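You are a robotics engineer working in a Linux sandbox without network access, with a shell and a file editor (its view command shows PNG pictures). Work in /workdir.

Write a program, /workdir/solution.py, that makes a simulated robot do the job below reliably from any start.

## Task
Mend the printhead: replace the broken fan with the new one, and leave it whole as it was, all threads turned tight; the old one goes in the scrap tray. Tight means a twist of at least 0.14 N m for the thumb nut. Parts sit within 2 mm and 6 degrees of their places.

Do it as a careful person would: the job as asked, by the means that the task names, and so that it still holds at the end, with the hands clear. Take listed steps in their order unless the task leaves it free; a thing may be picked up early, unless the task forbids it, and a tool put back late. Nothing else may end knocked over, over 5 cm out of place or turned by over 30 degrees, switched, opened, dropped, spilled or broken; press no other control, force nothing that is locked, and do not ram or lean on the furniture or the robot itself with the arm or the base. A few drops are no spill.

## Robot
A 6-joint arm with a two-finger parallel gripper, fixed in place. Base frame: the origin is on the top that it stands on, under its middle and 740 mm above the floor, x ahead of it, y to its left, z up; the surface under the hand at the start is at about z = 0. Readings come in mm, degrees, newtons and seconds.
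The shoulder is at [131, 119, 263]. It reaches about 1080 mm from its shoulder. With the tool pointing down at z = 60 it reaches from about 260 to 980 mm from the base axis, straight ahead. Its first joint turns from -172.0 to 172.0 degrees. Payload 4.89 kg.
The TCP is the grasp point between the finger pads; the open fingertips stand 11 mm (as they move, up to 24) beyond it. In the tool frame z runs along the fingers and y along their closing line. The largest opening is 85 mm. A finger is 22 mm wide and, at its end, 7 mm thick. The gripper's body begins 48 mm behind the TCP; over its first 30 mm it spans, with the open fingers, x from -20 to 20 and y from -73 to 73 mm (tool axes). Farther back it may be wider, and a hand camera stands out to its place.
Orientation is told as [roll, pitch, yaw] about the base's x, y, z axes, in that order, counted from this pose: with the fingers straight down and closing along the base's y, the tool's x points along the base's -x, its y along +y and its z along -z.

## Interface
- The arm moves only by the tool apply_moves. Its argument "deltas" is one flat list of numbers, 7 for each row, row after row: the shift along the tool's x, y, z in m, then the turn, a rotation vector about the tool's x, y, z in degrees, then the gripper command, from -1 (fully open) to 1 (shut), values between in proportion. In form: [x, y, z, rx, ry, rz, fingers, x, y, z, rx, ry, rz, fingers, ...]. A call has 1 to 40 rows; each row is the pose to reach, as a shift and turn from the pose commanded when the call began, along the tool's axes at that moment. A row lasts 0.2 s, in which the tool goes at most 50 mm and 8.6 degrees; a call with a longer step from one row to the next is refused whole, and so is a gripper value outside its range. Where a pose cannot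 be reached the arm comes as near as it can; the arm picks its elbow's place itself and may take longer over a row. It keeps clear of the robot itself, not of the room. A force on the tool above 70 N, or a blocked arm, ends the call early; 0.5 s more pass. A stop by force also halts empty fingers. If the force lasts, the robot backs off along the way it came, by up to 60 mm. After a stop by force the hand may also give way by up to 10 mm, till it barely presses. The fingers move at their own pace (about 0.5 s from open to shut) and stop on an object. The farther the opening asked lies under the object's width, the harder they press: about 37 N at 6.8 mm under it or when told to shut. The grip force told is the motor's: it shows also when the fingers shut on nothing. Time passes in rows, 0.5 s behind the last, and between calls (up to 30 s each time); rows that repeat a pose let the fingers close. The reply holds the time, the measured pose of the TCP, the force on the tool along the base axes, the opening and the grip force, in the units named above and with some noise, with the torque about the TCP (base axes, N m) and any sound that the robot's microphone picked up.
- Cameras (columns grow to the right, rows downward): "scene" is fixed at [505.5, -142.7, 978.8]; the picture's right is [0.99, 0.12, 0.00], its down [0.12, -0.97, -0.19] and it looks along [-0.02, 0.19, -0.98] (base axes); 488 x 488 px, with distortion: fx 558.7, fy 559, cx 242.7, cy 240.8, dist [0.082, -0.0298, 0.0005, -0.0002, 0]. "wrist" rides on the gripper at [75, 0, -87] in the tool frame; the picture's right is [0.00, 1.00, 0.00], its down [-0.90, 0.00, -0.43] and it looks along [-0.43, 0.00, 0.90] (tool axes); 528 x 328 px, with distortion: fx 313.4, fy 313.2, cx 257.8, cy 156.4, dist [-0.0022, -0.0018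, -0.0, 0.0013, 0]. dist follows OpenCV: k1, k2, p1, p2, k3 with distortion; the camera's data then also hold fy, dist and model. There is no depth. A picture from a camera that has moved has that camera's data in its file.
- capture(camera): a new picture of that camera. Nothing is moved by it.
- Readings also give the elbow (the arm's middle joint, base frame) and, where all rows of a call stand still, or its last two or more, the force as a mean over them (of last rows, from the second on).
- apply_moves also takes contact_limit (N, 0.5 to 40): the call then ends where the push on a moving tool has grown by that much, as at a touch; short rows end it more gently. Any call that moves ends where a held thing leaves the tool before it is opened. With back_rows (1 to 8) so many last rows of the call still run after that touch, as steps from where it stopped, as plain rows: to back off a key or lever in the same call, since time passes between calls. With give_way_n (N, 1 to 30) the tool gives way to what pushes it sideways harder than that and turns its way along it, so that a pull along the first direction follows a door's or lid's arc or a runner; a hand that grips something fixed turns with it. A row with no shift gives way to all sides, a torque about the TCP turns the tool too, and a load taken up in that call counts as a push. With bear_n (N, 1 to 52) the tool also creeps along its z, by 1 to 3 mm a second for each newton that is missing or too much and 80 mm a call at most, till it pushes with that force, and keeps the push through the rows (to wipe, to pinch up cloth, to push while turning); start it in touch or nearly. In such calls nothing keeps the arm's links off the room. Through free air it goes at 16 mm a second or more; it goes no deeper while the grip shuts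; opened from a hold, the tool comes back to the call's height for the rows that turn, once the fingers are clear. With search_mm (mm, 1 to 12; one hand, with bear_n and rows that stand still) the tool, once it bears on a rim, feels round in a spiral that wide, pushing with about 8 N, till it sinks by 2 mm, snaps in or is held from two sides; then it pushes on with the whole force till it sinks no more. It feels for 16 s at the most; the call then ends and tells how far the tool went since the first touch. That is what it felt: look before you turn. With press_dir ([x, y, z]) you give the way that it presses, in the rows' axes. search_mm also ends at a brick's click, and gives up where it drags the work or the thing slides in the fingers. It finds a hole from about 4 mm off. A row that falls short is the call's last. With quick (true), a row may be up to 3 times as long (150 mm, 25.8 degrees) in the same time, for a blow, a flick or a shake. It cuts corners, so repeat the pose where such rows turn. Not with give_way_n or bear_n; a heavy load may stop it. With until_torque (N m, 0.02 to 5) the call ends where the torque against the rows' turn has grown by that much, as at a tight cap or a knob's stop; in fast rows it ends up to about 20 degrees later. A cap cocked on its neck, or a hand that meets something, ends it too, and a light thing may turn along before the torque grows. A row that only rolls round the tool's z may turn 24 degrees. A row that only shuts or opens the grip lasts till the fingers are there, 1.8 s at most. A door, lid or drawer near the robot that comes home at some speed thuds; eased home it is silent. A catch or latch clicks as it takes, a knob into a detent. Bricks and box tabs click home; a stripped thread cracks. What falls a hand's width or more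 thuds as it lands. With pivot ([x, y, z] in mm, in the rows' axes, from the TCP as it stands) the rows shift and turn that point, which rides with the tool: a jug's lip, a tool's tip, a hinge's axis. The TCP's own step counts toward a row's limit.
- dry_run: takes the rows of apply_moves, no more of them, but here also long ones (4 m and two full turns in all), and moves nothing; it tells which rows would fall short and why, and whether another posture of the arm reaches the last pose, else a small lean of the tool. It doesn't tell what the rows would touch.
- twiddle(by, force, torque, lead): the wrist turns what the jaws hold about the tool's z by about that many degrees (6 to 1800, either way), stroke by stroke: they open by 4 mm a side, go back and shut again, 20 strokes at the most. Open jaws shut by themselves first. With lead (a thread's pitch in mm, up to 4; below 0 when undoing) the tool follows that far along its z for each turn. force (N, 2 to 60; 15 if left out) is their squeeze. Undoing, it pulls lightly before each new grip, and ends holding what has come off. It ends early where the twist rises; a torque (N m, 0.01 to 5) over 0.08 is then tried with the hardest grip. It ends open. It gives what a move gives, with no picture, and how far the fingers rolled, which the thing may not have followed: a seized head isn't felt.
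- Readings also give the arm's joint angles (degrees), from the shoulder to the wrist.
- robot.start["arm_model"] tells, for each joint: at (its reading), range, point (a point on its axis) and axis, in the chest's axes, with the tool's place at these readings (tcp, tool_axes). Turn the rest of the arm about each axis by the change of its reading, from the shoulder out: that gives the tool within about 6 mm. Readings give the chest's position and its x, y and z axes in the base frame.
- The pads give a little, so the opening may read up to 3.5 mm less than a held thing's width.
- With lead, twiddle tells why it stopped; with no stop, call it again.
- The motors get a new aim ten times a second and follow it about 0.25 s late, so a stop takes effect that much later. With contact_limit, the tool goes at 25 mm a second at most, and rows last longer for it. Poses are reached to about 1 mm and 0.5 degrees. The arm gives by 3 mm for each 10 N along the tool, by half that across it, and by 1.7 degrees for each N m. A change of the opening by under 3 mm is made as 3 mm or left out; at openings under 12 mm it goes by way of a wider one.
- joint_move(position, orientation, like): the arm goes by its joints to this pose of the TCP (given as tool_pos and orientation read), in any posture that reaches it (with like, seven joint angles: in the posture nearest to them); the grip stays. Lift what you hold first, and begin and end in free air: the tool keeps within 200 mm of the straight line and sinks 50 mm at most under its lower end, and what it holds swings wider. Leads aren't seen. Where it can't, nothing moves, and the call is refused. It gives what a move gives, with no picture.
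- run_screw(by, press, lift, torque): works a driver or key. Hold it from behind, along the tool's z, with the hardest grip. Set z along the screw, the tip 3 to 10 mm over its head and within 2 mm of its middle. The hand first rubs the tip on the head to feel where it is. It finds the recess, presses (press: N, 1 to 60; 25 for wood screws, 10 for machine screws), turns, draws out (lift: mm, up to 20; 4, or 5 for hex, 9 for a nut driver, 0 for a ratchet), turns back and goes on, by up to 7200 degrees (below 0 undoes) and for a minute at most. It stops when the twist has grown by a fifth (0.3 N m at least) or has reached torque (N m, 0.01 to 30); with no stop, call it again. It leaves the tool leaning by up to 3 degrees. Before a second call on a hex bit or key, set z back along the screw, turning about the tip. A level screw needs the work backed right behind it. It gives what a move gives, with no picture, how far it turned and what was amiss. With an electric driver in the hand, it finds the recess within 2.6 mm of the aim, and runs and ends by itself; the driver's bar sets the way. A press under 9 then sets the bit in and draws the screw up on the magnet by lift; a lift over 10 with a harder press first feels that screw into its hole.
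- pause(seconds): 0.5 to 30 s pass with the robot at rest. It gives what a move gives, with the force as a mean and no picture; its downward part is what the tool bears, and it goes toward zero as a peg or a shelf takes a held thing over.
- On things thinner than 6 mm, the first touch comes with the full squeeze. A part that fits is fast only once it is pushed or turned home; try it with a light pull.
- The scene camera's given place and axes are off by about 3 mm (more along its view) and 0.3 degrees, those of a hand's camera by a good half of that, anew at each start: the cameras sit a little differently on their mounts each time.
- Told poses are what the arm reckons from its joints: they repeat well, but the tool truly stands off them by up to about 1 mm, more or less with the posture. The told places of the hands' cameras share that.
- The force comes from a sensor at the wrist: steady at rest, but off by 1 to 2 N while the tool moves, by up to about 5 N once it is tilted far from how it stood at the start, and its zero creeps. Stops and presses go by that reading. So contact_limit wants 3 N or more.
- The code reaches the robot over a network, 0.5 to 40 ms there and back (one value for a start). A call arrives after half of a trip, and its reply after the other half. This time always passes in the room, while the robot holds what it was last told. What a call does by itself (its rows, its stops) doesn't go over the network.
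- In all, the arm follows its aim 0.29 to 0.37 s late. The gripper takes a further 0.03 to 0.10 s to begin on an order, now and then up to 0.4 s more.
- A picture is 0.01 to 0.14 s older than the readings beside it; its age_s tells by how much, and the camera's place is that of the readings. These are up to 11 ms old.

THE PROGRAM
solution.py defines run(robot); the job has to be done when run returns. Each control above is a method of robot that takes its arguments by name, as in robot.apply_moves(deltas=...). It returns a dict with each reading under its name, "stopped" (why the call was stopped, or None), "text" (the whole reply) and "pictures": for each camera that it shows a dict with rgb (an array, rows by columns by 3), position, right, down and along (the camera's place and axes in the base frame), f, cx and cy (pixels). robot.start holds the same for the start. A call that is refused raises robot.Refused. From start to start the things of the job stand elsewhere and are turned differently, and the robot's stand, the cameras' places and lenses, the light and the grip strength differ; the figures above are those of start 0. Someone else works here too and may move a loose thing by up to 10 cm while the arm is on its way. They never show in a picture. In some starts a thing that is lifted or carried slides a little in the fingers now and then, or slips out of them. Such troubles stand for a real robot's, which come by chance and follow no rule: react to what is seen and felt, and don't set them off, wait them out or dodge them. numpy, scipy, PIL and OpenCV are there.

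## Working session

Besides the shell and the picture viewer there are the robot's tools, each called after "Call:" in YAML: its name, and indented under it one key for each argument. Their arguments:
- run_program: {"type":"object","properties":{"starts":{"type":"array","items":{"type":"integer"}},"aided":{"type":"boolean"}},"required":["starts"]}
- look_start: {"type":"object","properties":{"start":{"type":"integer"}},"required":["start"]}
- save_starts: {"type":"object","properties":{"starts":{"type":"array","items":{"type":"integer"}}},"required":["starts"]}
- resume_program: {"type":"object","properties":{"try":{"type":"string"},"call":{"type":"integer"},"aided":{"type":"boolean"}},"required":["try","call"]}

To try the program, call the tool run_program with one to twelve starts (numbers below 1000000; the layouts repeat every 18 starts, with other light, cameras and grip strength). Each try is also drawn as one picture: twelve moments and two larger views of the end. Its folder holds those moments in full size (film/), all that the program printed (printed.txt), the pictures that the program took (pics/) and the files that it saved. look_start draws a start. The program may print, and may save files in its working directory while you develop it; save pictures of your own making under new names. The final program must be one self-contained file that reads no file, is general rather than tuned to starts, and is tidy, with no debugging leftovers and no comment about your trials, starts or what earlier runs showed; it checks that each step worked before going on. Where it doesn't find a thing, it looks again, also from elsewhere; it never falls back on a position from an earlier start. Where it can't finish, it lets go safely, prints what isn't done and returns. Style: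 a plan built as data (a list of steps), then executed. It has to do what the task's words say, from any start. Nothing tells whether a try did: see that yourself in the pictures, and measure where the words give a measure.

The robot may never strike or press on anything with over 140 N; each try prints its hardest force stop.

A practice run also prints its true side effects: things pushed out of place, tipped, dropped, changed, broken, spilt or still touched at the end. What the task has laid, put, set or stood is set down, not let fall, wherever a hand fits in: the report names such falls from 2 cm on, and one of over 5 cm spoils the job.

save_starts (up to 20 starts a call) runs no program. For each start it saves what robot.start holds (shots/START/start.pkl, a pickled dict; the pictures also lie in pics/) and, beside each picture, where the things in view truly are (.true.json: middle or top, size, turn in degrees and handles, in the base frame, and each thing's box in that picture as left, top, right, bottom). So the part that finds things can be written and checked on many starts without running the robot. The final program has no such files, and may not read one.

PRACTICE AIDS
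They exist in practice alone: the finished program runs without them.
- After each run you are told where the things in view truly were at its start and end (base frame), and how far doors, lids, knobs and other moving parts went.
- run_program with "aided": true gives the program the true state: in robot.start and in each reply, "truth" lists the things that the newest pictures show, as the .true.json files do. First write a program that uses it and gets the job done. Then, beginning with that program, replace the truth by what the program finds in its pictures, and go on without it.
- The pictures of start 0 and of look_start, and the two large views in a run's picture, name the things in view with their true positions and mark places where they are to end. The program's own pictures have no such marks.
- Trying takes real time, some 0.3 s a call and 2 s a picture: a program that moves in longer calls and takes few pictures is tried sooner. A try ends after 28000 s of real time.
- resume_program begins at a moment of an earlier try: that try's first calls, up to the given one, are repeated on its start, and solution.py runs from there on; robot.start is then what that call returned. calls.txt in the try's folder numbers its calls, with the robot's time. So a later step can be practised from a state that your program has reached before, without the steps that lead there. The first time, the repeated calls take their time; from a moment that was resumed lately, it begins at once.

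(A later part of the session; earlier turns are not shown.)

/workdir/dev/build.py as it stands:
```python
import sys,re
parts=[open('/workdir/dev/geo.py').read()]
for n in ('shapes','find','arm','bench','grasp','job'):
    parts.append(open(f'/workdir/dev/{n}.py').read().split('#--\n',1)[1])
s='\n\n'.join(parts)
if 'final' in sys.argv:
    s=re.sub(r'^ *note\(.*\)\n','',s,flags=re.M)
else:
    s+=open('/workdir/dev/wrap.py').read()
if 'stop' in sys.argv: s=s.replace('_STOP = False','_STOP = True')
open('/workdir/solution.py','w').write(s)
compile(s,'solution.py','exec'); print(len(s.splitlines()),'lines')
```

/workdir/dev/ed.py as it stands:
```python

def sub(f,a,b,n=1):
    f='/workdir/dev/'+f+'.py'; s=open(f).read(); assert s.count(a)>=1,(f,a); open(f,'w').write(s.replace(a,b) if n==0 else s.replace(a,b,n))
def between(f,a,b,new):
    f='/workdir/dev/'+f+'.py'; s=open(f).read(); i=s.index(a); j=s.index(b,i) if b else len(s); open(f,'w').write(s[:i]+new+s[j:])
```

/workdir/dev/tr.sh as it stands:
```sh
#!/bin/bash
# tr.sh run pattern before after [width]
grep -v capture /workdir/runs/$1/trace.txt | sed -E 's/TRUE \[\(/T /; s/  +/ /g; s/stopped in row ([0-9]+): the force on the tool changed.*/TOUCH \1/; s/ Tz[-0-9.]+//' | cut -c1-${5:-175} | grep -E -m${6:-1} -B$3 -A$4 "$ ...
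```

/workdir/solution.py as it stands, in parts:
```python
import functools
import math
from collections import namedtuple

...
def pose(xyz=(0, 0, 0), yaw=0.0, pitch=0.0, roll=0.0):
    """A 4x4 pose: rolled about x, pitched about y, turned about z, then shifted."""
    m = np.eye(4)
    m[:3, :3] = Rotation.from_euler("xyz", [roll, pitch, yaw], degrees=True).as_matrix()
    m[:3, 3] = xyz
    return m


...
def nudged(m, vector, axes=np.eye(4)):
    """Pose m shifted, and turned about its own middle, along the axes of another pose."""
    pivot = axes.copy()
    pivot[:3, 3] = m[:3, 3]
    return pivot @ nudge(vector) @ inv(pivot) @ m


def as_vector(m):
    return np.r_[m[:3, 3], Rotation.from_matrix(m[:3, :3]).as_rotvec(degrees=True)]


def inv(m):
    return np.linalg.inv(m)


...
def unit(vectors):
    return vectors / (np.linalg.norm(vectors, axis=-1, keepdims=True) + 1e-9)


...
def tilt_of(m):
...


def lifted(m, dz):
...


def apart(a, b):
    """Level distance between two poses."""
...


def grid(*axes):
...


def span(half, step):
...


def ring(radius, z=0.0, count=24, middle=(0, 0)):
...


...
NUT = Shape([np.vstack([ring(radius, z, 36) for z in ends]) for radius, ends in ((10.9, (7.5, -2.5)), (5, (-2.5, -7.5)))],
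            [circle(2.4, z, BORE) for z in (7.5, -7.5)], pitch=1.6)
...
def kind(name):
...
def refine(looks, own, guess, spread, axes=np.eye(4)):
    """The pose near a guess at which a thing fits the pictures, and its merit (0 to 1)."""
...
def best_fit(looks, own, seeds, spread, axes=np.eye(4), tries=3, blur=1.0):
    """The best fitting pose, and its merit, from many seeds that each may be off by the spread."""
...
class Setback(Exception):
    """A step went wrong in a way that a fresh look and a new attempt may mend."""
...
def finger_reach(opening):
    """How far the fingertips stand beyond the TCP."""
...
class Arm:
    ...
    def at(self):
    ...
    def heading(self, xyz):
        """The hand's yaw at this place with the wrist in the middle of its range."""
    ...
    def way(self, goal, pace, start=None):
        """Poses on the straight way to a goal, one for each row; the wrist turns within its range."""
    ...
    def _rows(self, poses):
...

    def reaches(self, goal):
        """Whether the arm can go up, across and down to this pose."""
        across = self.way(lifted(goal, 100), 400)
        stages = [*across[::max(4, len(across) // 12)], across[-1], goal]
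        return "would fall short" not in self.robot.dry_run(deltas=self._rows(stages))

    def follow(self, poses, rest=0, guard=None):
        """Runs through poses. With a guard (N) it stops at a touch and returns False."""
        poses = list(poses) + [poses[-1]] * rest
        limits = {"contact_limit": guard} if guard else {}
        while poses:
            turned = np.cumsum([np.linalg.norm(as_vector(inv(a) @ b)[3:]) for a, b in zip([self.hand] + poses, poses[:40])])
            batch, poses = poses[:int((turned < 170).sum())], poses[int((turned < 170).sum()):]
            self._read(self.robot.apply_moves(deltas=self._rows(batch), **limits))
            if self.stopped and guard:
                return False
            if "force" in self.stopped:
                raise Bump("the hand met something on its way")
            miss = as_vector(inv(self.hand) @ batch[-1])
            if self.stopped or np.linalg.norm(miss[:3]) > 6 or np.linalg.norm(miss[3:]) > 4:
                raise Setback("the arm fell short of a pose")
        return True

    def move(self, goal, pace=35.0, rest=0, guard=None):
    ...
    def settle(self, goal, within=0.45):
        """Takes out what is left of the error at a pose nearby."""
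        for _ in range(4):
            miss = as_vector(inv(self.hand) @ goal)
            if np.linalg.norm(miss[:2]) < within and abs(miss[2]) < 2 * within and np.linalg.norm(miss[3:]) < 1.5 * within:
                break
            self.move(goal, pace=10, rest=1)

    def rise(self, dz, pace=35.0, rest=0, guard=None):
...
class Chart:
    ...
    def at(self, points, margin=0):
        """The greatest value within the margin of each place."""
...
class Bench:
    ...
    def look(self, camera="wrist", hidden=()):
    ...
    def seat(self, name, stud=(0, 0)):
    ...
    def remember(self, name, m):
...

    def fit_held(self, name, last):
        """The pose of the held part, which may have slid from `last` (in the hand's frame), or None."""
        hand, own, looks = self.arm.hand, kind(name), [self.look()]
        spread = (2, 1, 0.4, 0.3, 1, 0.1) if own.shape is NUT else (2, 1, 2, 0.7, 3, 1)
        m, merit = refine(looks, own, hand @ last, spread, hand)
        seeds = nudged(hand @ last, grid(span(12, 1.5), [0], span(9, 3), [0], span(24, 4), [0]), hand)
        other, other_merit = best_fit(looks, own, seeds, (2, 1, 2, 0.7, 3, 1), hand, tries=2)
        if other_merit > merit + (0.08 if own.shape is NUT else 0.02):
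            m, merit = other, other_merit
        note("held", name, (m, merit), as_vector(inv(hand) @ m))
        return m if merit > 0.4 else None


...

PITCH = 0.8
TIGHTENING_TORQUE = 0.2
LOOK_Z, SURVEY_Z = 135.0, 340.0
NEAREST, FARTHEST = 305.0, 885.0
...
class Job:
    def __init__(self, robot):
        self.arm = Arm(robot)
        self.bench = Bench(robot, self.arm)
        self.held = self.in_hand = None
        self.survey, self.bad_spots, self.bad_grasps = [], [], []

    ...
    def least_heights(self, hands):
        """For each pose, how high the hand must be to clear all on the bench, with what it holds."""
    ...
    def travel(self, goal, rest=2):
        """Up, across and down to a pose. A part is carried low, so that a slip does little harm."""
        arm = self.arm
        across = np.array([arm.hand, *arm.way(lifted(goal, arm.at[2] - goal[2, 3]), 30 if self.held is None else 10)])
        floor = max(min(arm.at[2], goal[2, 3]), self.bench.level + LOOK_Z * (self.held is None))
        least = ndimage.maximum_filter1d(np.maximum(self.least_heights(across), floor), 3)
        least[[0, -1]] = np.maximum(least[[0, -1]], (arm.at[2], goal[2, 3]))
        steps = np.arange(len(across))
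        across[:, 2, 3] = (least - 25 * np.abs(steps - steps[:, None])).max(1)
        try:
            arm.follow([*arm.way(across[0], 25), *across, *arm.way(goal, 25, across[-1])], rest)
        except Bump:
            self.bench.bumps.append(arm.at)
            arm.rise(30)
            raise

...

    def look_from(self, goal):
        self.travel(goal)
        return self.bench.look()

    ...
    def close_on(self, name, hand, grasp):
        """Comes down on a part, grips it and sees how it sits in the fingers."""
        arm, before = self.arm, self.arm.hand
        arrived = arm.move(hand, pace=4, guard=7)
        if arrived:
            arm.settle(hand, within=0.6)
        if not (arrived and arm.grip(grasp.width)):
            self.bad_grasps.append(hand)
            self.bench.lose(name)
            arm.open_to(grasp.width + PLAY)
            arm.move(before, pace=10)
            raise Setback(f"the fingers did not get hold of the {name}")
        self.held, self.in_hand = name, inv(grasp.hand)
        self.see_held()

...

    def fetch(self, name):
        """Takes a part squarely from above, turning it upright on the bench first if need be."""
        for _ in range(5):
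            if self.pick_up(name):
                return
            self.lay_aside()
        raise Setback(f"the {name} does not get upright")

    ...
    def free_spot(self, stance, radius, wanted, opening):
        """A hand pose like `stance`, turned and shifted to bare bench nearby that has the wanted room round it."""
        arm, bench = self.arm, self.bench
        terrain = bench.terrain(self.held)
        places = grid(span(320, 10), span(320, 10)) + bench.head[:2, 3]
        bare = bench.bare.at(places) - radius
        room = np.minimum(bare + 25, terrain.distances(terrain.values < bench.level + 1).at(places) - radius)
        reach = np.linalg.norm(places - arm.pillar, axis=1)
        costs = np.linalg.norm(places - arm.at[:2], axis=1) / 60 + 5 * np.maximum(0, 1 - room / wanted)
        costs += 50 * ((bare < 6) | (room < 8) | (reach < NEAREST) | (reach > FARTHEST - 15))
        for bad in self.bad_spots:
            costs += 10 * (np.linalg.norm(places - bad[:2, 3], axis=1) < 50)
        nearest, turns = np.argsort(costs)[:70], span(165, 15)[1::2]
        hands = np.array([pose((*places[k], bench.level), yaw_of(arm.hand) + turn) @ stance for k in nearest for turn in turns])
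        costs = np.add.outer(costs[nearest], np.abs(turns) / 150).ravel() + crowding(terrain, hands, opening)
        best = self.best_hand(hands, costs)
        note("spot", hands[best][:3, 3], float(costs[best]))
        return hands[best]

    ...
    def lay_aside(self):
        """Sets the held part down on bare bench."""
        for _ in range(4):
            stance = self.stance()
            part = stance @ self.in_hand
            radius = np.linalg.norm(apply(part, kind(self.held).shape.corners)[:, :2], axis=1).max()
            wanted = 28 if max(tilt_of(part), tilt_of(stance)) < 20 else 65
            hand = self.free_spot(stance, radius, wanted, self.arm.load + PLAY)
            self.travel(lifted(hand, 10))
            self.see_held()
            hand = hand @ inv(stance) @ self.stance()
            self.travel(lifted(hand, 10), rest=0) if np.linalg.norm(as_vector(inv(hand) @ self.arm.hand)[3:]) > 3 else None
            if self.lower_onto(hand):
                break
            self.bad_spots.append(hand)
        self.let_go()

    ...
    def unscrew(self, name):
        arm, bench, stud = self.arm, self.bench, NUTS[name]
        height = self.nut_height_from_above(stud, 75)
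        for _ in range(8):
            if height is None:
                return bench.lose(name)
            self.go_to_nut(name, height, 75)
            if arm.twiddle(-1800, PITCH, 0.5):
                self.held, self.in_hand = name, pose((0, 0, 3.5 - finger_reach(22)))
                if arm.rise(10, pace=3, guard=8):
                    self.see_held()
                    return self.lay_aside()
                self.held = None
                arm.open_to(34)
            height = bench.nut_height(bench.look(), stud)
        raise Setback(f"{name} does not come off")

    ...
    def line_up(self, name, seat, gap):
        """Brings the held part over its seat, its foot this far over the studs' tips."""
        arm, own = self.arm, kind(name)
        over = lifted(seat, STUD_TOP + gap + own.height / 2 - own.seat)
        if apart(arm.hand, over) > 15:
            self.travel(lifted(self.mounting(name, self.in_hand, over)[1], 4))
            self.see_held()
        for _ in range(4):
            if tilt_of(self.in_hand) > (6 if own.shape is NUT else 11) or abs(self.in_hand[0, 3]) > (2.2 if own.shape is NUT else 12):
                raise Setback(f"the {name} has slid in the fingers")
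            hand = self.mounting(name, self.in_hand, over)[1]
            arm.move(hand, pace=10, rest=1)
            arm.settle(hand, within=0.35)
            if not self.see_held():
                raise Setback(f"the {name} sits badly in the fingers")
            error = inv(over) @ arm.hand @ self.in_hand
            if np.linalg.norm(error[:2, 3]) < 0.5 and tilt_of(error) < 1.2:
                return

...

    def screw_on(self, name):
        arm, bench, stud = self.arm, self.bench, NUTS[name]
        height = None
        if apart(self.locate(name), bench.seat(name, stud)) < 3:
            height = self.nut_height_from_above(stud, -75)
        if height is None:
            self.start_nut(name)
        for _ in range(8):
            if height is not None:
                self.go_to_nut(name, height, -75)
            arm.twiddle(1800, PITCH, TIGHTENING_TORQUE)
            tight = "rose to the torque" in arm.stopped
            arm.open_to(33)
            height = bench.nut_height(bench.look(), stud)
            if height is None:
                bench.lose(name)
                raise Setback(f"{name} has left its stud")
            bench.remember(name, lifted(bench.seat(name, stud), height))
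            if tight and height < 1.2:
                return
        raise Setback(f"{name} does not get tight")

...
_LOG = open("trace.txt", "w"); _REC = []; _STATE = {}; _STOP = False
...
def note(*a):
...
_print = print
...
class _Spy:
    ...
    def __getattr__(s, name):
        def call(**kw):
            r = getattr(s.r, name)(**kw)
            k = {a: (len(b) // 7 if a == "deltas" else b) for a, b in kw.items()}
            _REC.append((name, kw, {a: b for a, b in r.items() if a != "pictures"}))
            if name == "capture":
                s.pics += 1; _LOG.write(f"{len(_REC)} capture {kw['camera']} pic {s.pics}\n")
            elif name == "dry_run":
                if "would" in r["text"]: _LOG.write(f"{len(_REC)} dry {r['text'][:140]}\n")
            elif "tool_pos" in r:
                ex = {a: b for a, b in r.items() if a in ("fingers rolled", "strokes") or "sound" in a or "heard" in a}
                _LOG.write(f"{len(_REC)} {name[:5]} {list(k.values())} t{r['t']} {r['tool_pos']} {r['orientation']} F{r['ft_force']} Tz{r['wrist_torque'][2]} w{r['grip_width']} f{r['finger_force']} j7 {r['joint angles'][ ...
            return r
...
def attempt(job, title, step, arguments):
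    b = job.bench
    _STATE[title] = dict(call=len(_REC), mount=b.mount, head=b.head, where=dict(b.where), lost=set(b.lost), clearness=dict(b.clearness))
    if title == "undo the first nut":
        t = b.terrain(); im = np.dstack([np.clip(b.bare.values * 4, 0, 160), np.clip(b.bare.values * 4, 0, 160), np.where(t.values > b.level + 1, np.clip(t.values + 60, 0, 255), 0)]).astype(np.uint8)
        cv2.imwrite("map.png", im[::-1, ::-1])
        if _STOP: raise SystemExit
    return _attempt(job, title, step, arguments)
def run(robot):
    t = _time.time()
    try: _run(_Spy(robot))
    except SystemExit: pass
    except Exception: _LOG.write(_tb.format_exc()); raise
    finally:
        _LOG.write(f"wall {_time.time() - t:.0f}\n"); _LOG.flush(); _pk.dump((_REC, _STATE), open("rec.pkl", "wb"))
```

View /tmp/m0.png

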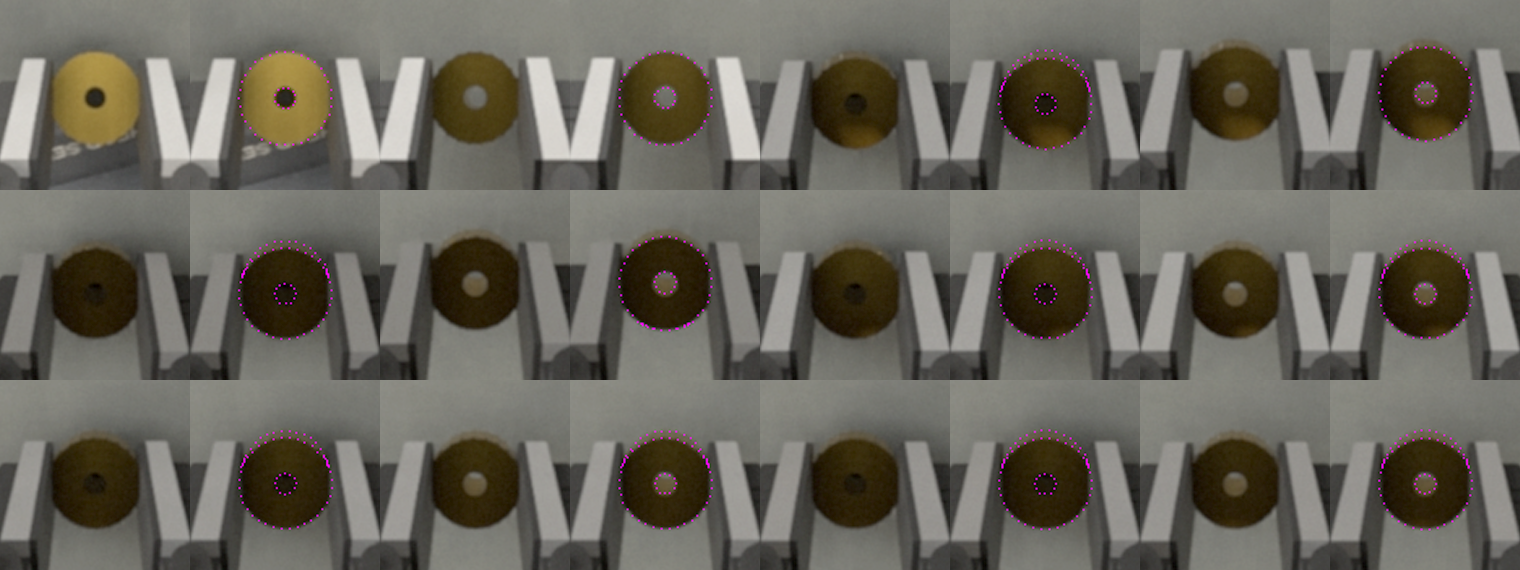

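```bash
cd /workdir; cat > dev/p1.py <<'E'
from ed import *
between('bench','    def fit_held',None,'''    def fit_held(self, name, expected, give):
        """The pose of the held part, or None; `give` is how far it may be off in x, y and z."""
        own, looks = kind(name), [self.look()]
        spread = (*give, 0.5, 0.5, 0.5) if own.shape is NUT else (2, 2, 2, 2, 2, 1)
        fits = [refine(looks, own, lifted(expected, dz), spread) for dz in (0, -3.5)[:1 + (give[2] > 1)]]
        m, merit = max(fits[0], *((m, merit - 0.04) for m, merit in fits), key=lambda fit: fit[1])
        if own.shape is not NUT or merit < 0.45:
            seeds = nudged(expected, grid(span(12, 1.5), [0], span(9, 3), [0], span(24, 4), [0]), self.arm.hand)
            other, other_merit = best_fit(looks, own, seeds, (2, 1, 2, 0.7, 3, 1), self.arm.hand, tries=2)
            if other_merit > merit + (0.25 if own.shape is NUT else 0.04):
                m, merit = other, other_merit
        note("held", name, (m, merit), as_vector(inv(self.arm.hand) @ m))
        return m if merit > 0.4 else None
''')
between('job','        self.held, self.in_hand = name, inv(grasp.hand)','    def fetch','''        self.hold(name, inv(grasp.hand))

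    def hold(self, name, in_hand):
        """Notes what has just been gripped; its height is known, its place across is seen."""
        self.held, self.in_hand, self.gripped = name, in_hand, in_hand
        seen = self.see_held((1.5, 1.5, 0.3))
        self.gripped = self.in_hand
        return seen

    def see_held(self, give=(0.4, 0.4, 2.5)):
        """Learns from a new picture how far the part has slid in the fingers; True if the picture showed it."""
        expected = self.gripped if kind(self.held).shape is NUT else self.in_hand
        m = self.bench.fit_held(self.held, self.arm.hand @ expected, give)
        if m is not None:
            self.in_hand = inv(self.arm.hand) @ m
        return m is not None

''')
sub('job','self.held = self.in_hand = None','self.held = self.in_hand = self.gripped = None\n        self.reach = {}')
sub('job','''                self.held, self.in_hand = name, pose((0, 0, 3.5 - finger_reach(22)))
                if arm.rise(10, pace=3, guard=8):
                    self.see_held()
                    return self.lay_aside()
''','''                self.hold(name, pose((0, 0, 3.5 - finger_reach(22))))
                if arm.rise(10, pace=3, guard=8):
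                    return self.lay_aside()
''')
between('job','''        for _ in range(4):
            self.line_up(name, seat, 3)
            arm.rise(-9''','    def screw_on','''        on_tip = lifted(seat, ON_TIP)
        for _ in range(5):
            self.line_up(name, seat, 3)
            if arm.rise(-11, pace=0.8, guard=4):
                break
            nut = arm.hand @ self.in_hand
            seen = self.hold(name, inv(arm.hand) @ lifted(nut, on_tip[2, 3] - nut[2, 3]))
            note("nut on tip", nut[2, 3] - seat[2, 3], apart(arm.hand @ self.in_hand, seat), arm.force)
            if seen and apart(arm.hand @ self.in_hand, seat) < 1.3:
                self.held = None
                return self.bench.remember(name, on_tip)
            arm.rise(6)
        arm.rise(12)
        raise Setback(f"{name} does not find its stud")

''')
sub('job','PITCH = 0.8\n','PITCH = 0.8\nON_TIP = 4.8\n')
sub('job','''            if np.linalg.norm(error[:2, 3]) < 0.5 and tilt_of(error) < 1.2:
''','''            if np.linalg.norm(error[:2, 3]) < (0.7 if own.shape is NUT else 0.5) and tilt_of(error) < 1.2:
''')
between('job','''        try:
            arm.follow([*arm.way(across[0], 25)''','    def look_from','''        above = goal if self.held is None else lifted(goal, min(35.0, across[-1, 2, 3] - goal[2, 3]))
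        try:
            arm.follow([*arm.way(across[0], 25), *across, *arm.way(above, 25, across[-1])], rest)
        except Bump:
            self.bench.bumps.append(arm.at)
            arm.rise(30)
            raise
        if above[2, 3] > goal[2, 3] + 0.5 and not arm.move(goal, pace=5, rest=rest, guard=6):
            self.bad_spots.append(goal)
            arm.rise(15)
            raise Setback("the part met something on its way down")

    def over(self, xy, z, wrist):
        """A clear hand pose with this wrist angle over a place, or as near to it as the arm gets."""
        arm, bench = self.arm, self.bench
        outward = np.asarray(xy)[:2] - arm.pillar
        xy = arm.pillar + unit(outward) * np.clip(np.linalg.norm(outward), NEAREST, FARTHEST - 0.2 * z)
        for place in np.linspace(xy, arm.at[:2] if bench.head is None else bench.head[:2, 3], 7):
            hand = pose((*place, bench.level + z), arm.heading(place) - wrist)
            hand = lifted(hand, max(0.0, self.least_heights(hand[None])[0] - hand[2, 3]))
            if arm.reaches(hand):
                break
        return hand

    def within_reach(self, xy):
        """Whether the upright hand gets down to the bench all round this place."""
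        cell = tuple(40 * np.round(xy / 40))
        if cell not in self.reach:
            around = ring(50, self.bench.level + 20, 6, cell)
            self.reach[cell] = self.arm.reaches(*(pose(place, self.arm.heading(place)) for place in around))
        return self.reach[cell]

''')
between('arm','    def reaches','    def follow','''    def reaches(self, goal, *further):
        """Whether the arm can go across and down to this pose, and on to further ones."""
        across = self.way(lifted(goal, max(0.0, 130 - goal[2, 3])), 400)
        stages = [*across[::max(4, len(across) // 12)], across[-1], goal, *further]
        return "would fall short" not in self.robot.dry_run(deltas=self._rows(stages))

''')
sub('job','''        costs += 50 * ((bare < 6) | (room < 8) | (reach < NEAREST) | (reach > FARTHEST - 15))
''','''        costs += 50 * ((bare < 6) | (room < 8) | (reach < NEAREST) | (reach > FARTHEST - 15))
        costs += np.maximum(0, np.linalg.norm(places - bench.head[:2, 3], axis=1) + radius - 200) / 20
''')
sub('job','''        nearest, turns = np.argsort(costs)[:70], span(165, 15)[1::2]
''','''        nearest = list(itertools.islice((k for k in np.argsort(costs) if self.within_reach(places[k])), 70))
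        if not nearest:
            raise Setback("no free place is within reach")
        turns = span(165, 15)[1::2]
''')
sub('job','''            self.travel(lifted(hand, 10), rest=0) if np.linalg.norm(as_vector(inv(hand) @ self.arm.hand)[3:]) > 3 else None
''','''            if np.linalg.norm(as_vector(inv(hand) @ self.arm.hand)[3:]) > 3:
                self.travel(lifted(hand, 10), rest=0)
''')
sub('geo','import functools\n','import functools\nimport itertools\n')
# practice-only drop injection
sub('wrap','''            r = getattr(s.r, name)(**kw)
''','''            job = _JOB[0] if _JOB else None
            if (_DROP and name == "apply_moves" and job and job.held and job.arm.load and len(kw["deltas"]) >= 35 and kw["deltas"][6] == 1
                    and np.abs(np.reshape(kw["deltas"], (-1, 7))[-1, :3]).max() > 0.03 and _RNG[0].random() < _DROP):
                rows = np.reshape(kw["deltas"], (-1, 7)); k = _RNG[0].integers(1, len(rows) - 1); rows = rows[:k + 3].copy()
                rows[k:, 6] = 1 - 2 * min(85, job.arm.load + 8) / 85; rows[k + 1:, :6] = rows[k + 1, :6]
                r = s.r.apply_moves(deltas=[float(x) for x in rows.ravel()]); _REC.append(("inject", {}, {}))
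                _LOG.write(f"{len(_REC)} INJECT drop of {job.held} at {r['tool_pos']}\\n"); _print("INJECT", job.held, r["tool_pos"][2])
                r = dict(r, stopped="a held thing left the tool")
                _REC.pop()
            else:
                r = getattr(s.r, name)(**kw)
''')
sub('wrap','_STOP = False\n','_STOP = False; _DROP = 0; _JOB = []; _RNG = []\n')
sub('wrap','''    b = job.bench
''','''    b = job.bench; _JOB[:] = [job]
''')
sub('wrap','''    t = _time.time()
''','''    t = _time.time(); _RNG.append(np.random.default_rng(int(robot.start["pictures"]["wrist"]["rgb"].sum())))
''')
sub('build',"open('/workdir/solution.py','w')","for a in sys.argv:\n    if a.startswith('drop='): s=s.replace('_DROP = 0','_DROP = '+a[5:])\nopen('/workdir/solution.py','w')")
E
python3 dev/p1.py; python3 dev/build.py
```

```text
1636 lines
```

Call:
run_program:
  starts: [2,4,5,11,12,13,14,15,16,17]
  aided: true

```text
start 2: the program ran to its end; ended at 940 s after 328 calls; force stops 0; side effects: none; picture: runs/016_start2/film.png
truly, at the start (base frame, mm): new fan middle [64.0, -517.0, 8.0], turned -40.0 degrees; fan duct middle [180.0, -469.0, 68.0], turned -90.0 degrees; fan guard middle [180.0, -460.0, 79.0], turned -90.0 degrees; thumb nut middle [200.0, -480.0, 91.0], turned -90.0 degrees; thumb nut middle [160.0, -440.0, 91.0], turned -90.0 degrees; broken fan middle [180.0, -460.0, 54.0], turned -90.0 degrees; scrap tray top [166.0, -688.0, 4.0], turned -6.0 degrees; scrap tray middle [166.0, -688.0, 15.0], turned -6.0 degrees; leaflet middle [414.0, -479.0, 133.0], turned -99.0 degrees
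truly, at the end (base frame, mm): new fan middle [180.0, -460.0, 53.0], turned 0.0 degrees; fan duct middle [180.0, -470.0, 68.0], turned -90.0 degrees; fan guard middle [180.0, -460.0, 79.0], turned -90.0 degrees; thumb nut middle [200.0, -480.0, 91.0], turned 61.0 degrees; thumb nut middle [160.0, -440.0, 91.0], turned -60.0 degrees; broken fan middle [167.0, -687.0, 12.0], turned -6.0 degrees; scrap tray top [166.0, -688.0, 4.0], turned -6.0 degrees; leaflet middle [414.0, -479.0, 133.0], turned -99.0 degrees; scrap tray middle [166.0, -688.0, 15.0], turned -6.0 degrees
done: inspect the printhead

start 4: the program ran to its end; ended at 1107 s after 387 calls; force stops 1, the hardest at 70 N; side effects: none; picture: runs/016_start4/film.png
truly, at the start (base frame, mm): new fan middle [641.0, 158.0, 8.0], turned -104.0 degrees; fan duct middle [520.0, 80.0, 68.0], turned 0.0 degrees; fan guard middle [510.0, 80.0, 79.0], turned 0.0 degrees; thumb nut middle [530.0, 100.0, 91.0], turned 0.0 degrees; thumb nut middle [490.0, 60.0, 91.0], turned 0.0 degrees; broken fan middle [510.0, 80.0, 54.0], turned 0.0 degrees; scrap tray top [722.0, 31.0, 4.0], turned 171.0 degrees
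truly, at the end (base frame, mm): new fan middle [510.0, 80.0, 53.0], turned -90.0 degrees; fan duct middle [519.0, 80.0, 68.0], turned 0.0 degrees; fan guard middle [510.0, 80.0, 79.0], turned 0.0 degrees; thumb nut middle [530.0, 100.0, 91.0], turned 135.0 degrees; thumb nut middle [490.0, 60.0, 91.0], turned -169.0 degrees; broken fan middle [723.0, 31.0, 12.0], turned -10.0 degrees; scrap tray top [722.0, 31.0, 4.0], turned 171.0 degrees; leaflet middle [500.0, 333.0, 133.0], turned -1.0 degrees; scrap tray middle [722.0, 31.0, 15.0], turned 171.0 degrees
fit the new fan: the part slipped out of the fingers
tighten the first nut: the part slipped out of the fingers
tighten the second nut: the part slipped out of the fingers
done: inspect the printhead

start 5: the program ran to its end; ended at 1023 s after 379 calls; force stops 0; side effects: head scrap was pushed out of place; picture: runs/016_start5/film.png
truly, at the start (base frame, mm): new fan middle [165.0, -540.0, 8.0], turned -83.0 degrees; fan duct middle [180.0, -420.0, 68.0], turned -90.0 degrees; fan guard middle [180.0, -410.0, 79.0], turned -90.0 degrees; thumb nut middle [200.0, -430.0, 91.0], turned -90.0 degrees; thumb nut middle [160.0, -390.0, 91.0], turned -90.0 degrees; broken fan middle [180.0, -410.0, 54.0], turned -90.0 degrees; scrap tray top [185.0, -670.0, 4.0], turned -90.0 degrees; leaflet middle [479.0, -449.0, 133.0], turned -84.0 degrees; scrap tray middle [185.0, -670.0, 15.0], turned -90.0 degrees
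truly, at the end (base frame, mm): new fan middle [180.0, -410.0, 53.0], turned -90.0 degrees; fan duct middle [180.0, -420.0, 68.0], turned -91.0 degrees; fan guard middle [180.0, -410.0, 79.0], turned -90.0 degrees; thumb nut middle [200.0, -430.0, 91.0], turned 21.0 degrees; thumb nut middle [160.0, -390.0, 91.0], turned 62.0 degrees; broken fan middle [267.0, -549.0, 12.0], turned -90.0 degrees; scrap tray top [252.0, -575.0, 4.0], turned -87.0 degrees; scrap tray middle [252.0, -575.0, 15.0], turned -87.0 degrees; leaflet middle [479.0, -449.0, 133.0], turned -84.0 degrees
put the broken fan in the scrap tray: the tray is not where it was
fit the new fan: the new fan is not where it was
done: inspect the printhead

start 11: the program ran to its end; ended at 955 s after 343 calls; force stops 1, the hardest at 70 N; side effects: none; picture: runs/016_start11/film.png
truly, at the start (base frame, mm): new fan middle [312.0, -306.0, 8.0], turned 84.0 degrees; fan duct middle [424.0, -240.0, 68.0], turned -45.0 degrees; fan guard middle [417.0, -233.0, 79.0], turned -45.0 degrees; thumb nut middle [445.0, -233.0, 91.0], turned -45.0 degrees; thumb nut middle [389.0, -233.0, 91.0], turned -45.0 degrees; broken fan middle [417.0, -233.0, 54.0], turned -45.0 degrees; scrap tray top [557.0, -392.0, 4.0], turned -99.0 degrees; leaflet middle [624.0, 21.0, 133.0], turned -52.0 degrees; thing middle [314.0, 286.0, 83.0], turned 135.0 degrees
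truly, at the end (base frame, mm): new fan middle [417.0, -234.0, 53.0], turned 135.0 degrees; fan duct middle [424.0, -240.0, 68.0], turned -45.0 degrees; fan guard middle [418.0, -233.0, 79.0], turned -45.0 degrees; thumb nut middle [445.0, -233.0, 91.0], turned 65.0 degrees; thumb nut middle [389.0, -233.0, 91.0], turned 115.0 degrees; broken fan middle [558.0, -393.0, 12.0], turned -99.0 degrees; scrap tray top [557.0, -392.0, 4.0], turned -99.0 degrees; scrap tray middle [557.0, -392.0, 15.0], turned -99.0 degrees; leaflet middle [624.0, 21.0, 133.0], turned -52.0 degrees
done: inspect the printhead

start 12: the program ran to its end; ended at 1016 s after 334 calls; force stops 0; side effects: none; picture: runs/016_start12/film.png
truly, at the start (base frame, mm): new fan middle [67.0, 725.0, 8.0], turned -50.0 degrees; fan duct middle [180.0, 780.0, 68.0], turned -90.0 degrees; fan guard middle [180.0, 790.0, 79.0], turned -90.0 degrees; thumb nut middle [200.0, 770.0, 91.0], turned -90.0 degrees; thumb nut middle [160.0, 810.0, 91.0], turned -90.0 degrees; broken fan middle [180.0, 790.0, 54.0], turned -90.0 degrees; scrap tray top [185.0, 530.0, 4.0], turned -90.0 degrees; scrap tray middle [185.0, 530.0, 15.0], turned -90.0 degrees
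truly, at the end (base frame, mm): new fan middle [180.0, 790.0, 53.0], turned -90.0 degrees; fan duct middle [180.0, 780.0, 68.0], turned -90.0 degrees; fan guard middle [180.0, 790.0, 79.0], turned -90.0 degrees; thumb nut middle [200.0, 770.0, 91.0], turned 4.0 degrees; thumb nut middle [160.0, 810.0, 91.0], turned 1.0 degrees; broken fan middle [185.0, 530.0, 12.0], turned -90.0 degrees; scrap tray top [185.0, 530.0, 4.0], turned -90.0 degrees; leaflet middle [475.0, 788.0, 133.0], turned -93.0 degrees; scrap tray middle [185.0, 530.0, 15.0], turned -90.0 degrees
fit the new fan: the new fan is not where it was
done: inspect the printhead

start 13: the program ran to its end; ended at 943 s after 311 calls; force stops 0; side effects: none; picture: runs/016_start13/film.png
truly, at the start (base frame, mm): new fan middle [37.0, 780.0, 8.0], turned -125.0 degrees; fan duct middle [180.0, 780.0, 68.0], turned -90.0 degrees; fan guard middle [180.0, 790.0, 79.0], turned -90.0 degrees; thumb nut middle [200.0, 770.0, 91.0], turned -90.0 degrees; thumb nut middle [160.0, 810.0, 91.0], turned -90.0 degrees; broken fan middle [180.0, 790.0, 54.0], turned -90.0 degrees; scrap tray top [186.0, 556.0, 4.0], turned 69.0 degrees; thing middle [505.0, 330.0, 83.0], turned 90.0 degrees; scrap tray middle [186.0, 556.0, 15.0], turned 69.0 degrees
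truly, at the end (base frame, mm): new fan middle [180.0, 790.0, 53.0], turned -90.0 degrees; fan duct middle [180.0, 781.0, 68.0], turned -90.0 degrees; fan guard middle [180.0, 790.0, 79.0], turned -90.0 degrees; thumb nut middle [200.0, 770.0, 91.0], turned -40.0 degrees; thumb nut middle [160.0, 810.0, 91.0], turned -6.0 degrees; broken fan middle [186.0, 557.0, 12.0], turned -111.0 degrees; scrap tray top [186.0, 556.0, 4.0], turned 69.0 degrees; leaflet middle [424.0, 803.0, 133.0], turned -87.0 degrees; scrap tray middle [186.0, 556.0, 15.0], turned 69.0 degrees
done: inspect the printhead

start 14: the program ran to its end; ended at 992 s after 309 calls; force stops 0; side effects: none; picture: runs/016_start14/film.png
truly, at the start (base frame, mm): new fan middle [530.0, -29.0, 8.0], turned -150.0 degrees; fan duct middle [470.0, 80.0, 68.0], turned 0.0 degrees; fan guard middle [460.0, 80.0, 79.0], turned 0.0 degrees; thumb nut middle [480.0, 100.0, 91.0], turned 0.0 degrees; thumb nut middle [440.0, 60.0, 91.0], turned 0.0 degrees; broken fan middle [460.0, 80.0, 54.0], turned 0.0 degrees; scrap tray top [720.0, 85.0, 4.0], turned 0.0 degrees; leaflet middle [455.0, 327.0, 133.0], turned 19.0 degrees; scrap tray middle [720.0, 85.0, 15.0], turned 0.0 degrees
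truly, at the end (base frame, mm): new fan middle [460.0, 80.0, 53.0], turned 180.0 degrees; fan duct middle [470.0, 80.0, 68.0], turned 0.0 degrees; fan guard middle [460.0, 80.0, 79.0], turned 0.0 degrees; thumb nut middle [480.0, 100.0, 91.0], turned 19.0 degrees; thumb nut middle [440.0, 60.0, 91.0], turned 75.0 degrees; broken fan middle [721.0, 85.0, 12.0], turned 1.0 degrees; scrap tray top [720.0, 85.0, 4.0], turned 0.0 degrees; leaflet middle [455.0, 327.0, 133.0], turned 19.0 degrees; scrap tray middle [720.0, 85.0, 15.0], turned 0.0 degrees
fit the new fan: the new fan is not where it was
done: inspect the printhead

start 15: the program ran to its end; ended at 956 s after 303 calls; force stops 0; side effects: none; picture: runs/016_start15/film.png
truly, at the start (base frame, mm): new fan middle [232.0, 647.0, 8.0], turned 93.0 degrees; fan duct middle [180.0, 780.0, 68.0], turned -90.0 degrees; fan guard middle [180.0, 790.0, 79.0], turned -90.0 degrees; thumb nut middle [200.0, 770.0, 91.0], turned -90.0 degrees; thumb nut middle [160.0, 810.0, 91.0], turned -90.0 degrees; broken fan middle [180.0, 790.0, 54.0], turned -90.0 degrees; scrap tray top [185.0, 530.0, 4.0], turned -90.0 degrees; scrap tray middle [185.0, 530.0, 15.0], turned -90.0 degrees
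truly, at the end (base frame, mm): new fan middle [180.0, 790.0, 53.0], turned 90.0 degrees; fan duct middle [180.0, 781.0, 68.0], turned -90.0 degrees; fan guard middle [180.0, 790.0, 79.0], turned -90.0 degrees; thumb nut middle [200.0, 770.0, 91.0], turned 7.0 degrees; thumb nut middle [160.0, 810.0, 91.0], turned 36.0 degrees; broken fan middle [185.0, 530.0, 12.0], turned -90.0 degrees; scrap tray top [185.0, 530.0, 4.0], turned -90.0 degrees; scrap tray middle [185.0, 530.0, 15.0], turned -90.0 degrees; leaflet middle [514.0, 742.0, 133.0], turned -91.0 degrees
done: inspect the printhead

start 16: the program ran to its end; ended at 956 s after 292 calls; force stops 0; side effects: none; picture: runs/016_start16/film.png
truly, at the start (base frame, mm): new fan middle [443.0, 214.0, 8.0], turned 61.0 degrees; fan duct middle [520.0, 80.0, 68.0], turned 0.0 degrees; fan guard middle [510.0, 80.0, 79.0], turned 0.0 degrees; thumb nut middle [530.0, 100.0, 91.0], turned 0.0 degrees; thumb nut middle [490.0, 60.0, 91.0], turned 0.0 degrees; broken fan middle [510.0, 80.0, 54.0], turned 0.0 degrees; scrap tray top [770.0, 85.0, 4.0], turned 0.0 degrees; thing middle [70.0, 374.0, 83.0], turned 180.0 degrees; leaflet middle [603.0, 388.0, 133.0], turned 0.0 degrees
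truly, at the end (base frame, mm): new fan middle [510.0, 80.0, 53.0], turned 90.0 degrees; fan duct middle [520.0, 80.0, 68.0], turned 0.0 degrees; fan guard middle [510.0, 80.0, 79.0], turned 0.0 degrees; thumb nut middle [530.0, 100.0, 91.0], turned 114.0 degrees; thumb nut middle [490.0, 60.0, 91.0], turned 94.0 degrees; broken fan middle [771.0, 84.0, 12.0], turned 0.0 degrees; scrap tray top [770.0, 85.0, 4.0], turned 0.0 degrees; scrap tray middle [770.0, 85.0, 15.0], turned 0.0 degrees; leaflet middle [603.0, 388.0, 133.0], turned 0.0 degrees
done: inspect the printhead

start 17: the program ran to its end; ended at 952 s after 339 calls; force stops 0; side effects: none; picture: runs/016_start17/film.png
truly, at the start (base frame, mm): new fan middle [96.0, -481.0, 8.0], turned 154.0 degrees; fan duct middle [180.0, -420.0, 68.0], turned -90.0 degrees; fan guard middle [180.0, -410.0, 79.0], turned -90.0 degrees; thumb nut middle [200.0, -430.0, 91.0], turned -90.0 degrees; thumb nut middle [160.0, -390.0, 91.0], turned -90.0 degrees; broken fan middle [180.0, -410.0, 54.0], turned -90.0 degrees; scrap tray top [274.0, -517.0, 4.0], turned 30.0 degrees; leaflet middle [495.0, -481.0, 133.0], turned -92.0 degrees; scrap tray middle [274.0, -517.0, 15.0], turned 30.0 degrees
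truly, at the end (base frame, mm): new fan middle [180.0, -410.0, 53.0], turned 180.0 degrees; fan duct middle [180.0, -420.0, 68.0], turned -90.0 degrees; fan guard middle [180.0, -410.0, 79.0], turned -90.0 degrees; thumb nut middle [200.0, -430.0, 91.0], turned 138.0 degrees; thumb nut middle [160.0, -390.0, 91.0], turned 61.0 degrees; broken fan middle [274.0, -518.0, 12.0], turned -150.0 degrees; scrap tray top [274.0, -517.0, 4.0], turned 30.0 degrees; scrap tray middle [274.0, -517.0, 15.0], turned 30.0 degrees; leaflet middle [495.0, -481.0, 133.0], turned -92.0 degrees
done: inspect the printhead
```

```bash
cd /workdir; dev/tr.sh 016_start5 "tray is not where" 8 62 165; echo; grep -n "limit" runs/016_start4/trace.txt runs/016_start11/trace.txt | cut -c1-280
```

```text
183 apply [14, 7] t508.7 [180.3, -410.3, 69.8] [0.2, 0.0, -90.4] F[-0.4, 0.2, 0.4] w64.0 f0.1 j7 -1.7 
184 apply [2] t509.7 [181.3, -410.4, 70.0] [0.2, 0.0, -90.4] F[-0.4, 0.2, 0.3] w64.0 f0.1 j7 -1.5 
185 apply [3] t511.2 [180.6, -410.6, 70.3] [-0.3, -0.2, -90.5] F[-2.8, -0.4, 0.1] w49.9 f37.3 j7 -1.2 
 # held old fan [ 180.93 -410.67 53.72] yaw -90.1 tilt 0.2 merit 0.74 [ 0.01 0.41 -16.58 0.36 0. 0.41] T [180.0, -410.0, 54.0], -90.0, 0)]
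187 apply [13, 14] t514.7 [181.0, -410.9, 118.5] [-0.1, -0.1, -90.5] F[-0.5, 0.7, -0.9] w49.9 f37.1 j7 -1.3 
189 apply [31] t521.6 [185.6, -670.9, 61.0] [-0.2, 0.0, -90.0] F[-0.2, 0.7, -0.4] w49.9 f37.7 j7 -0.7 
 # held old fan [ 186.23 -671.14 44.27] yaw -89.5 tilt 0.1 merit 0.90 [ 0.24 0.69 -16.73 0.3 0.02 0.51] T [186.0, -671.0, 44.0], -89.0, 0)]
 # confirm tray [ 185.57 -674.65 14.45] yaw 90.4 tilt 0.1 merit 0.47 T [185.0, -670.0, 15.0], -90.0, 0)]
== put the broken fan in the scrap tray: the tray is not where it was
 # spot [ 260.06 -550.5 23.83] 2.36
196 apply [20] t526.7 [260.1, -550.1, 33.9] [-0.4, 0.3, -90.0] F[-0.5, -0.4, -0.2] w49.9 f37.7 j7 6.9 
 # held old fan [ 260.51 -549.7 17.04] yaw -89.5 tilt 0.4 merit 0.71 [ -0.31 0.52 -16.86 0.16 0.06 0.46] T [260.0, -549.0, 17.0], -89.0, 1)]
198 apply [14, 4] t528.6 [260.0, -550.3, 28.5] [-0.4, 0.3, -90.0] F[-0.7, 0.0, 0.6] w49.9 f37.8 j7 6.9 TOUCH 6
199 apply [2] t529.9 [260.0, -550.3, 28.4] [-0.4, 0.3, -90.0] F[-0.3, 0.0, 0.2] w64.0 f0.2 j7 6.9 
200 apply [6] t531.7 [259.9, -550.4, 68.3] [-0.4, 0.3, -90.0] F[0.0, 0.5, -0.5] w64.0 f0.0 j7 6.9 
 # confirm old fan [ 267.29 -549.79 11.8 ] yaw -90.1 tilt 0.0 merit 0.69 T [267.0, -549.0, 12.0], -90.0, 0)]
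202 apply [2] t533.1 [259.8, -550.4, 68.3] [-0.2, -0.2, -90.0] F[-0.3, 0.7, -0.7] w84.7 f0.1 j7 6.8 
204 apply [23] t538.4 [186.7, -671.2, 229.9] [0.0, -0.3, 149.4] F[-0.6, 0.1, -0.8] w84.7 f0.0 j7 120.0 
207 apply [21] t543.4 [185.2, -670.9, 229.9] [0.2, -0.2, -90.9] F[-0.2, 0.1, -0.2] w84.7 f0.1 j7 0.1 
210 apply [21] t548.4 [185.0, -670.8, 228.9] [0.2, 0.1, 29.5] F[-0.5, 0.3, 0.1] w84.7 f0.1 j7 -120.2 
213 apply [9] t551.0 [247.1, -578.4, 200.1] [0.1, -0.3, 34.9] F[-0.6, -0.5, 0.4] w84.7 f0.1 j7 -119.8 
216 apply [20] t555.8 [247.8, -578.2, 199.9] [-0.1, 0.0, -84.5] F[-0.4, 0.2, -0.2] w84.7 f0.0 j7 -0.2 
219 apply [21] t560.8 [247.8, -578.2, 199.4] [0.1, -0.1, 155.3] F[-0.4, 0.3, 0.1] w84.7 f0.0 j7 120.0 
 # identify tray [ 251.57 -575.25 14.86] yaw -87.2 tilt 0.0 merit 0.85 T [252.0, -574.0, 15.0], -87.0, 0)]
== done: put the broken fan in the scrap tray
 # grasp new fan [ 0. 0. 16.3 0. 0. 180. ] 50 0.42 1.15 T [166.0, -502.0, 8.0], -78.0, 0)]
222 apply [2] t563.3 [247.8, -578.2, 199.4] [0.1, -0.1, 155.3] F[-0.5, 0.1, -0.1] w64.0 f0.0 j7 120.0 
223 apply [11] t566.2 [165.2, -540.9, 59.0] [-0.1, 0.2, -173.6] F[-0.9, 0.3, 0.5] w64.0 f0.0 j7 80.5 
 # confirm new fan [ 162.86 -546.39 4.57] yaw 1.4 tilt 5.4 merit 0.03 T [166.0, -502.0, 8.0], -78.0, 0)]
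== fit the new fan: the new fan is not where it was
225 apply [2] t567.6 [165.2, -540.9, 59.0] [-0.1, 0.2, -173.6] F[-0.7, 0.3, 0.3] w84.7 f0.1 j7 80.5 
227 apply [13] t570.9 [166.1, -539.8, 230.0] [0.5, 0.2, 147.1] F[-0.5, 0.5, -0.6] w84.7 f0.0 j7 119.9 
230 apply [21] t575.9 [165.1, -540.3, 229.2] [-0.1, 0.3, -93.2] F[-0.3, 0.6, 0.0] w84.7 f0.0 j7 0.2 
233 apply [21] t580.9 [165.8, -541.4, 229.4] [-0.2, -0.1, 26.9] F[-0.4, 0.7, -0.2] w84.7 f0.0 j7 -120.0 
236 apply [8] t583.4 [166.5, -502.7, 135.5] [0.2, -0.1, 26.9] F[-0.8, 0.5, 0.3] w84.7 f0.1 j7 -120.0 
239 apply [21] t588.4 [166.5, -502.6, 134.3] [-0.1, 0.0, -93.1] F[-0.3, 0.4, 0.0] w84.7 f0.3 j7 0.0 
242 apply [21] t593.4 [167.1, -503.4, 134.7] [0.1, 0.1, 147.2] F[-0.6, 0.3, -0.3] w84.7 f0.1 j7 119.7 
 # identify new fan [ 166.92 -502.11 7.18] yaw 101.8 tilt 0.0 merit 0.79 T [166.0, -502.0, 8.0], -78.0, 0)]
 # grasp new fan [ 0. 0. 16.3 0. 0. 180. ] 50 0.42 1.15 T [166.0, -502.0, 8.0], -78.0, 0)]
245 apply [2] t596.0 [167.1, -503.4, 134.6] [0.1, 0.1, 147.2] F[-0.4, 0.4, 0.1] w64.0 f0.2 j7 119.7 
246 apply [25] t601.6 [166.4, -501.9, 59.3] [0.1, 0.0, -78.6] F[-0.5, 0.6, 0.1] w64.0 f0.1 j7 -14.7 
 # confirm new fan [ 167.1 -502.42 7.18] yaw 101.8 tilt 0.0 merit 0.85 T [166.0, -502.0, 8.0], -78.0, 0)]
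248 apply [9, 7] t604.3 [166.6, -502.5, 24.0] [0.1, 0.1, -78.0] F[-0.8, 0.2, 0.1] w64.0 f0.1 j7 -15.1 
249 apply [3] t605.7 [166.6, -502.5, 24.3] [-0.2, 0.0, -78.0] F[-0.6, 0.1, 0.2] w49.9 f38.5 j7 -15.0 
 # held new fan [ 167.1 -502.65 7.24] yaw 101.5 tilt 0.4 merit 0.79 [ 0.25 0.52 -17.05 -0.67 -0.16 179.54] T [166.0, -502.0, 8.0], -78.0, 0)]
251 apply [2, 14] t607.0 [166.9, -502.6, 31.7] [-0.2, -0.1, -78.0] F[-0.7, 0.2, -0.3] w49.9 f37.7 j7 -15.0 
252 apply [16] t610.9 [180.1, -411.5, 122.7] [0.2, 0.7, -89.7] F[-1.0, -0.7, -0.3] w49.9 f37.8 j7 -2.4 
 # held new fan [ 180.8 -411.2 105.71] yaw 89.9 tilt 0.2 merit 0.72 [ -0.09 0.65 -16.99 -0.9 0.13 179.65] T [180.0, -410.0, 106.0], -90.0, 1)]
254 apply [2] t612.1 [180.3, -410.9, 117.7] [-0.3, 0.4, -89.7] F[-0.8, 0.4, -0.2] w49.9 f37.3 j7 -2.1 
 # held new fan [ 180.63 -410.79 100.62] yaw 90.0 tilt 0.3 merit 0.71 [ 0.01 0.42 -17.08 -0.93 -0.19 179.67] T [180.0, -410.0, 101.0], -90.0, 1)]
256 apply [26, 7] t618.4 [180.4, -411.3, 70.2] [-0.2, 0.4, -89.7] F[-0.7, -0.1, 1.0] w49.9 f38.0 j7 -2.1 TOUCH 26
 # held new fan [ 180.91 -411.16 52.89] yaw 89.9 tilt 0.7 merit 0.59 [ -0.02 0.57 -17.31 -1.39 0.5 179.58] T [180.0, -410.0, 54.0], -90.0, 0)]
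 # threading -0.20 [ 0.41 0.25 -0.2 -0.77 0.81 179.96] [-0.7 -0.1 1. ]
258 apply [2] t619.9 [180.9, -410.1, 70.4] [-0.2, 0.4, -89.7] F[-0.5, 0.3, -0.5] w64.0 f0.1 j7 -2.0 
259 apply [6] t621.8 [180.6, -410.4, 110.4] [-0.2, 0.4, -89.7] F[0.0, 0.4, -0.6] w64.0 f0.1 j7 -2.1 
 # confirm new fan [ 180.85 -410.88 53.16] yaw 89.8 tilt 0.6 merit 0.73 T [180.0, -410.0, 54.0], -90.0, 0)]
== done: fit the new fan
 # grasp duct [ 0. 0. 15.92 0. 0. 0. ] 54 0.46 0.47 T [60.0, -500.0, 7.0], -90.0, 0)]
262 apply [2] t623.2 [180.6, -410.3, 110.3] [-0.2, 0.4, -89.7] F[0.1, 0.1, -0.5] w68.0 f0.1 j7 -2.1 
263 apply [13] t626.5 [61.3, -491.6, 58.4] [0.1, 0.0, -90.1] F[-0.3, -0.2, -0.1] w68.0 f0.1 j7 -15.6 
 # confirm duct [ 60.76 -491.16 6.62] yaw -90.1 tilt 0.0 merit 0.97 T [60.0, -500.0, 7.0], -90.0, 0)]
265 apply [9, 7] t629.1 [60.3, -491.3, 22.6] [0.1, 0.0, -90.1] F[-0.7, 0.5, 0.6] w68.0 f0.1 j7 -15.8 
266 apply [3] t630.6 [60.3, -491.3, 22.8] [0.0, 0.0, -90.1] F[-0.4, -0.2, 0.5] w53.9 f37.5 j7 -15.7 
 # held duct [ 60.68 -491.11 7.1 ] yaw -90.1 tilt 0.2 merit 0.95 [ -0.19 0.38 -15.7 0.08 0.14 -0.04] T [60.0, -500.0, 7.0], -90.0, 0)]
268 apply [2, 14] t631.9 [60.1, -491.4, 30.6] [0.0, 0.0, -90.1] F[-0.6, 0.1, -0.9] w53.9 f37.6 j7 -15.7 
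269 apply [20] t636.5 [180.1, -411.0, 119.9] [0.0, 0.0, -90.1] F[-0.9, 0.3, -0.2] w53.9 f38.2 j7 -1.9 
 # held duct [ 180.81 -410.66 100.97] yaw -90.0 tilt 3.4 merit 0.90 [ -0.34 0.71 -18.93 0.34 3.41 0.05] T [180.0, -420.0, 101.0], -90.0, 3)]
271 apply [2] t637.8 [180.9, -410.0, 120.0] [-0.5, -3.4, -90.1] F[-0.5, 0.3, -0.5] w53.9 f37.6 j7 -1.5 
272 apply [2] t638.9 [179.6, -409.5, 118.9] [-0.5, -3.4, -90.1] F[-0.8, 0.3, -0.5] w53.9 f37.8 j7 -1.7 
273 apply [2] t639.9 [180.1, -410.3, 119.9] [-0.5, -3.4, -90.1] F[-0.8, 0.2, -0.4] w53.9 f37.1 j7 -1.6 
274 apply [2] t641.0 [181.1, -410.0, 119.7] [0.1, -3.6, -90.1] F[-1.2, 0.6, -0.4] w53.9 f37.8 j7 -1.8 

runs/016_start4/trace.txt:189:198 apply [21] t556.8 [629.4, 150.4, 34.5] [0.0, -0.3, -13.0] F[-1.2, 0.2, 0.2] Tz0.01 w50.0 f0.0 j7 14.7  stopped in row 6: the force on the tool passed its limit at 70 N (the readi
runs/016_start11/trace.txt:54:72 twidd [-1800, -0.8, 15, 0.5] t82.0 [445.3, -233.6, 112.6] [-0.2, -0.2, -123.7] F[0.0, 0.0, 0.3] Tz0.0 w23.9 f0.1 j7 75.3 {'fingers rolled': 0.0, 'strokes': 0} the force on the tool passed its limit at 70 N (the readings are from after
```

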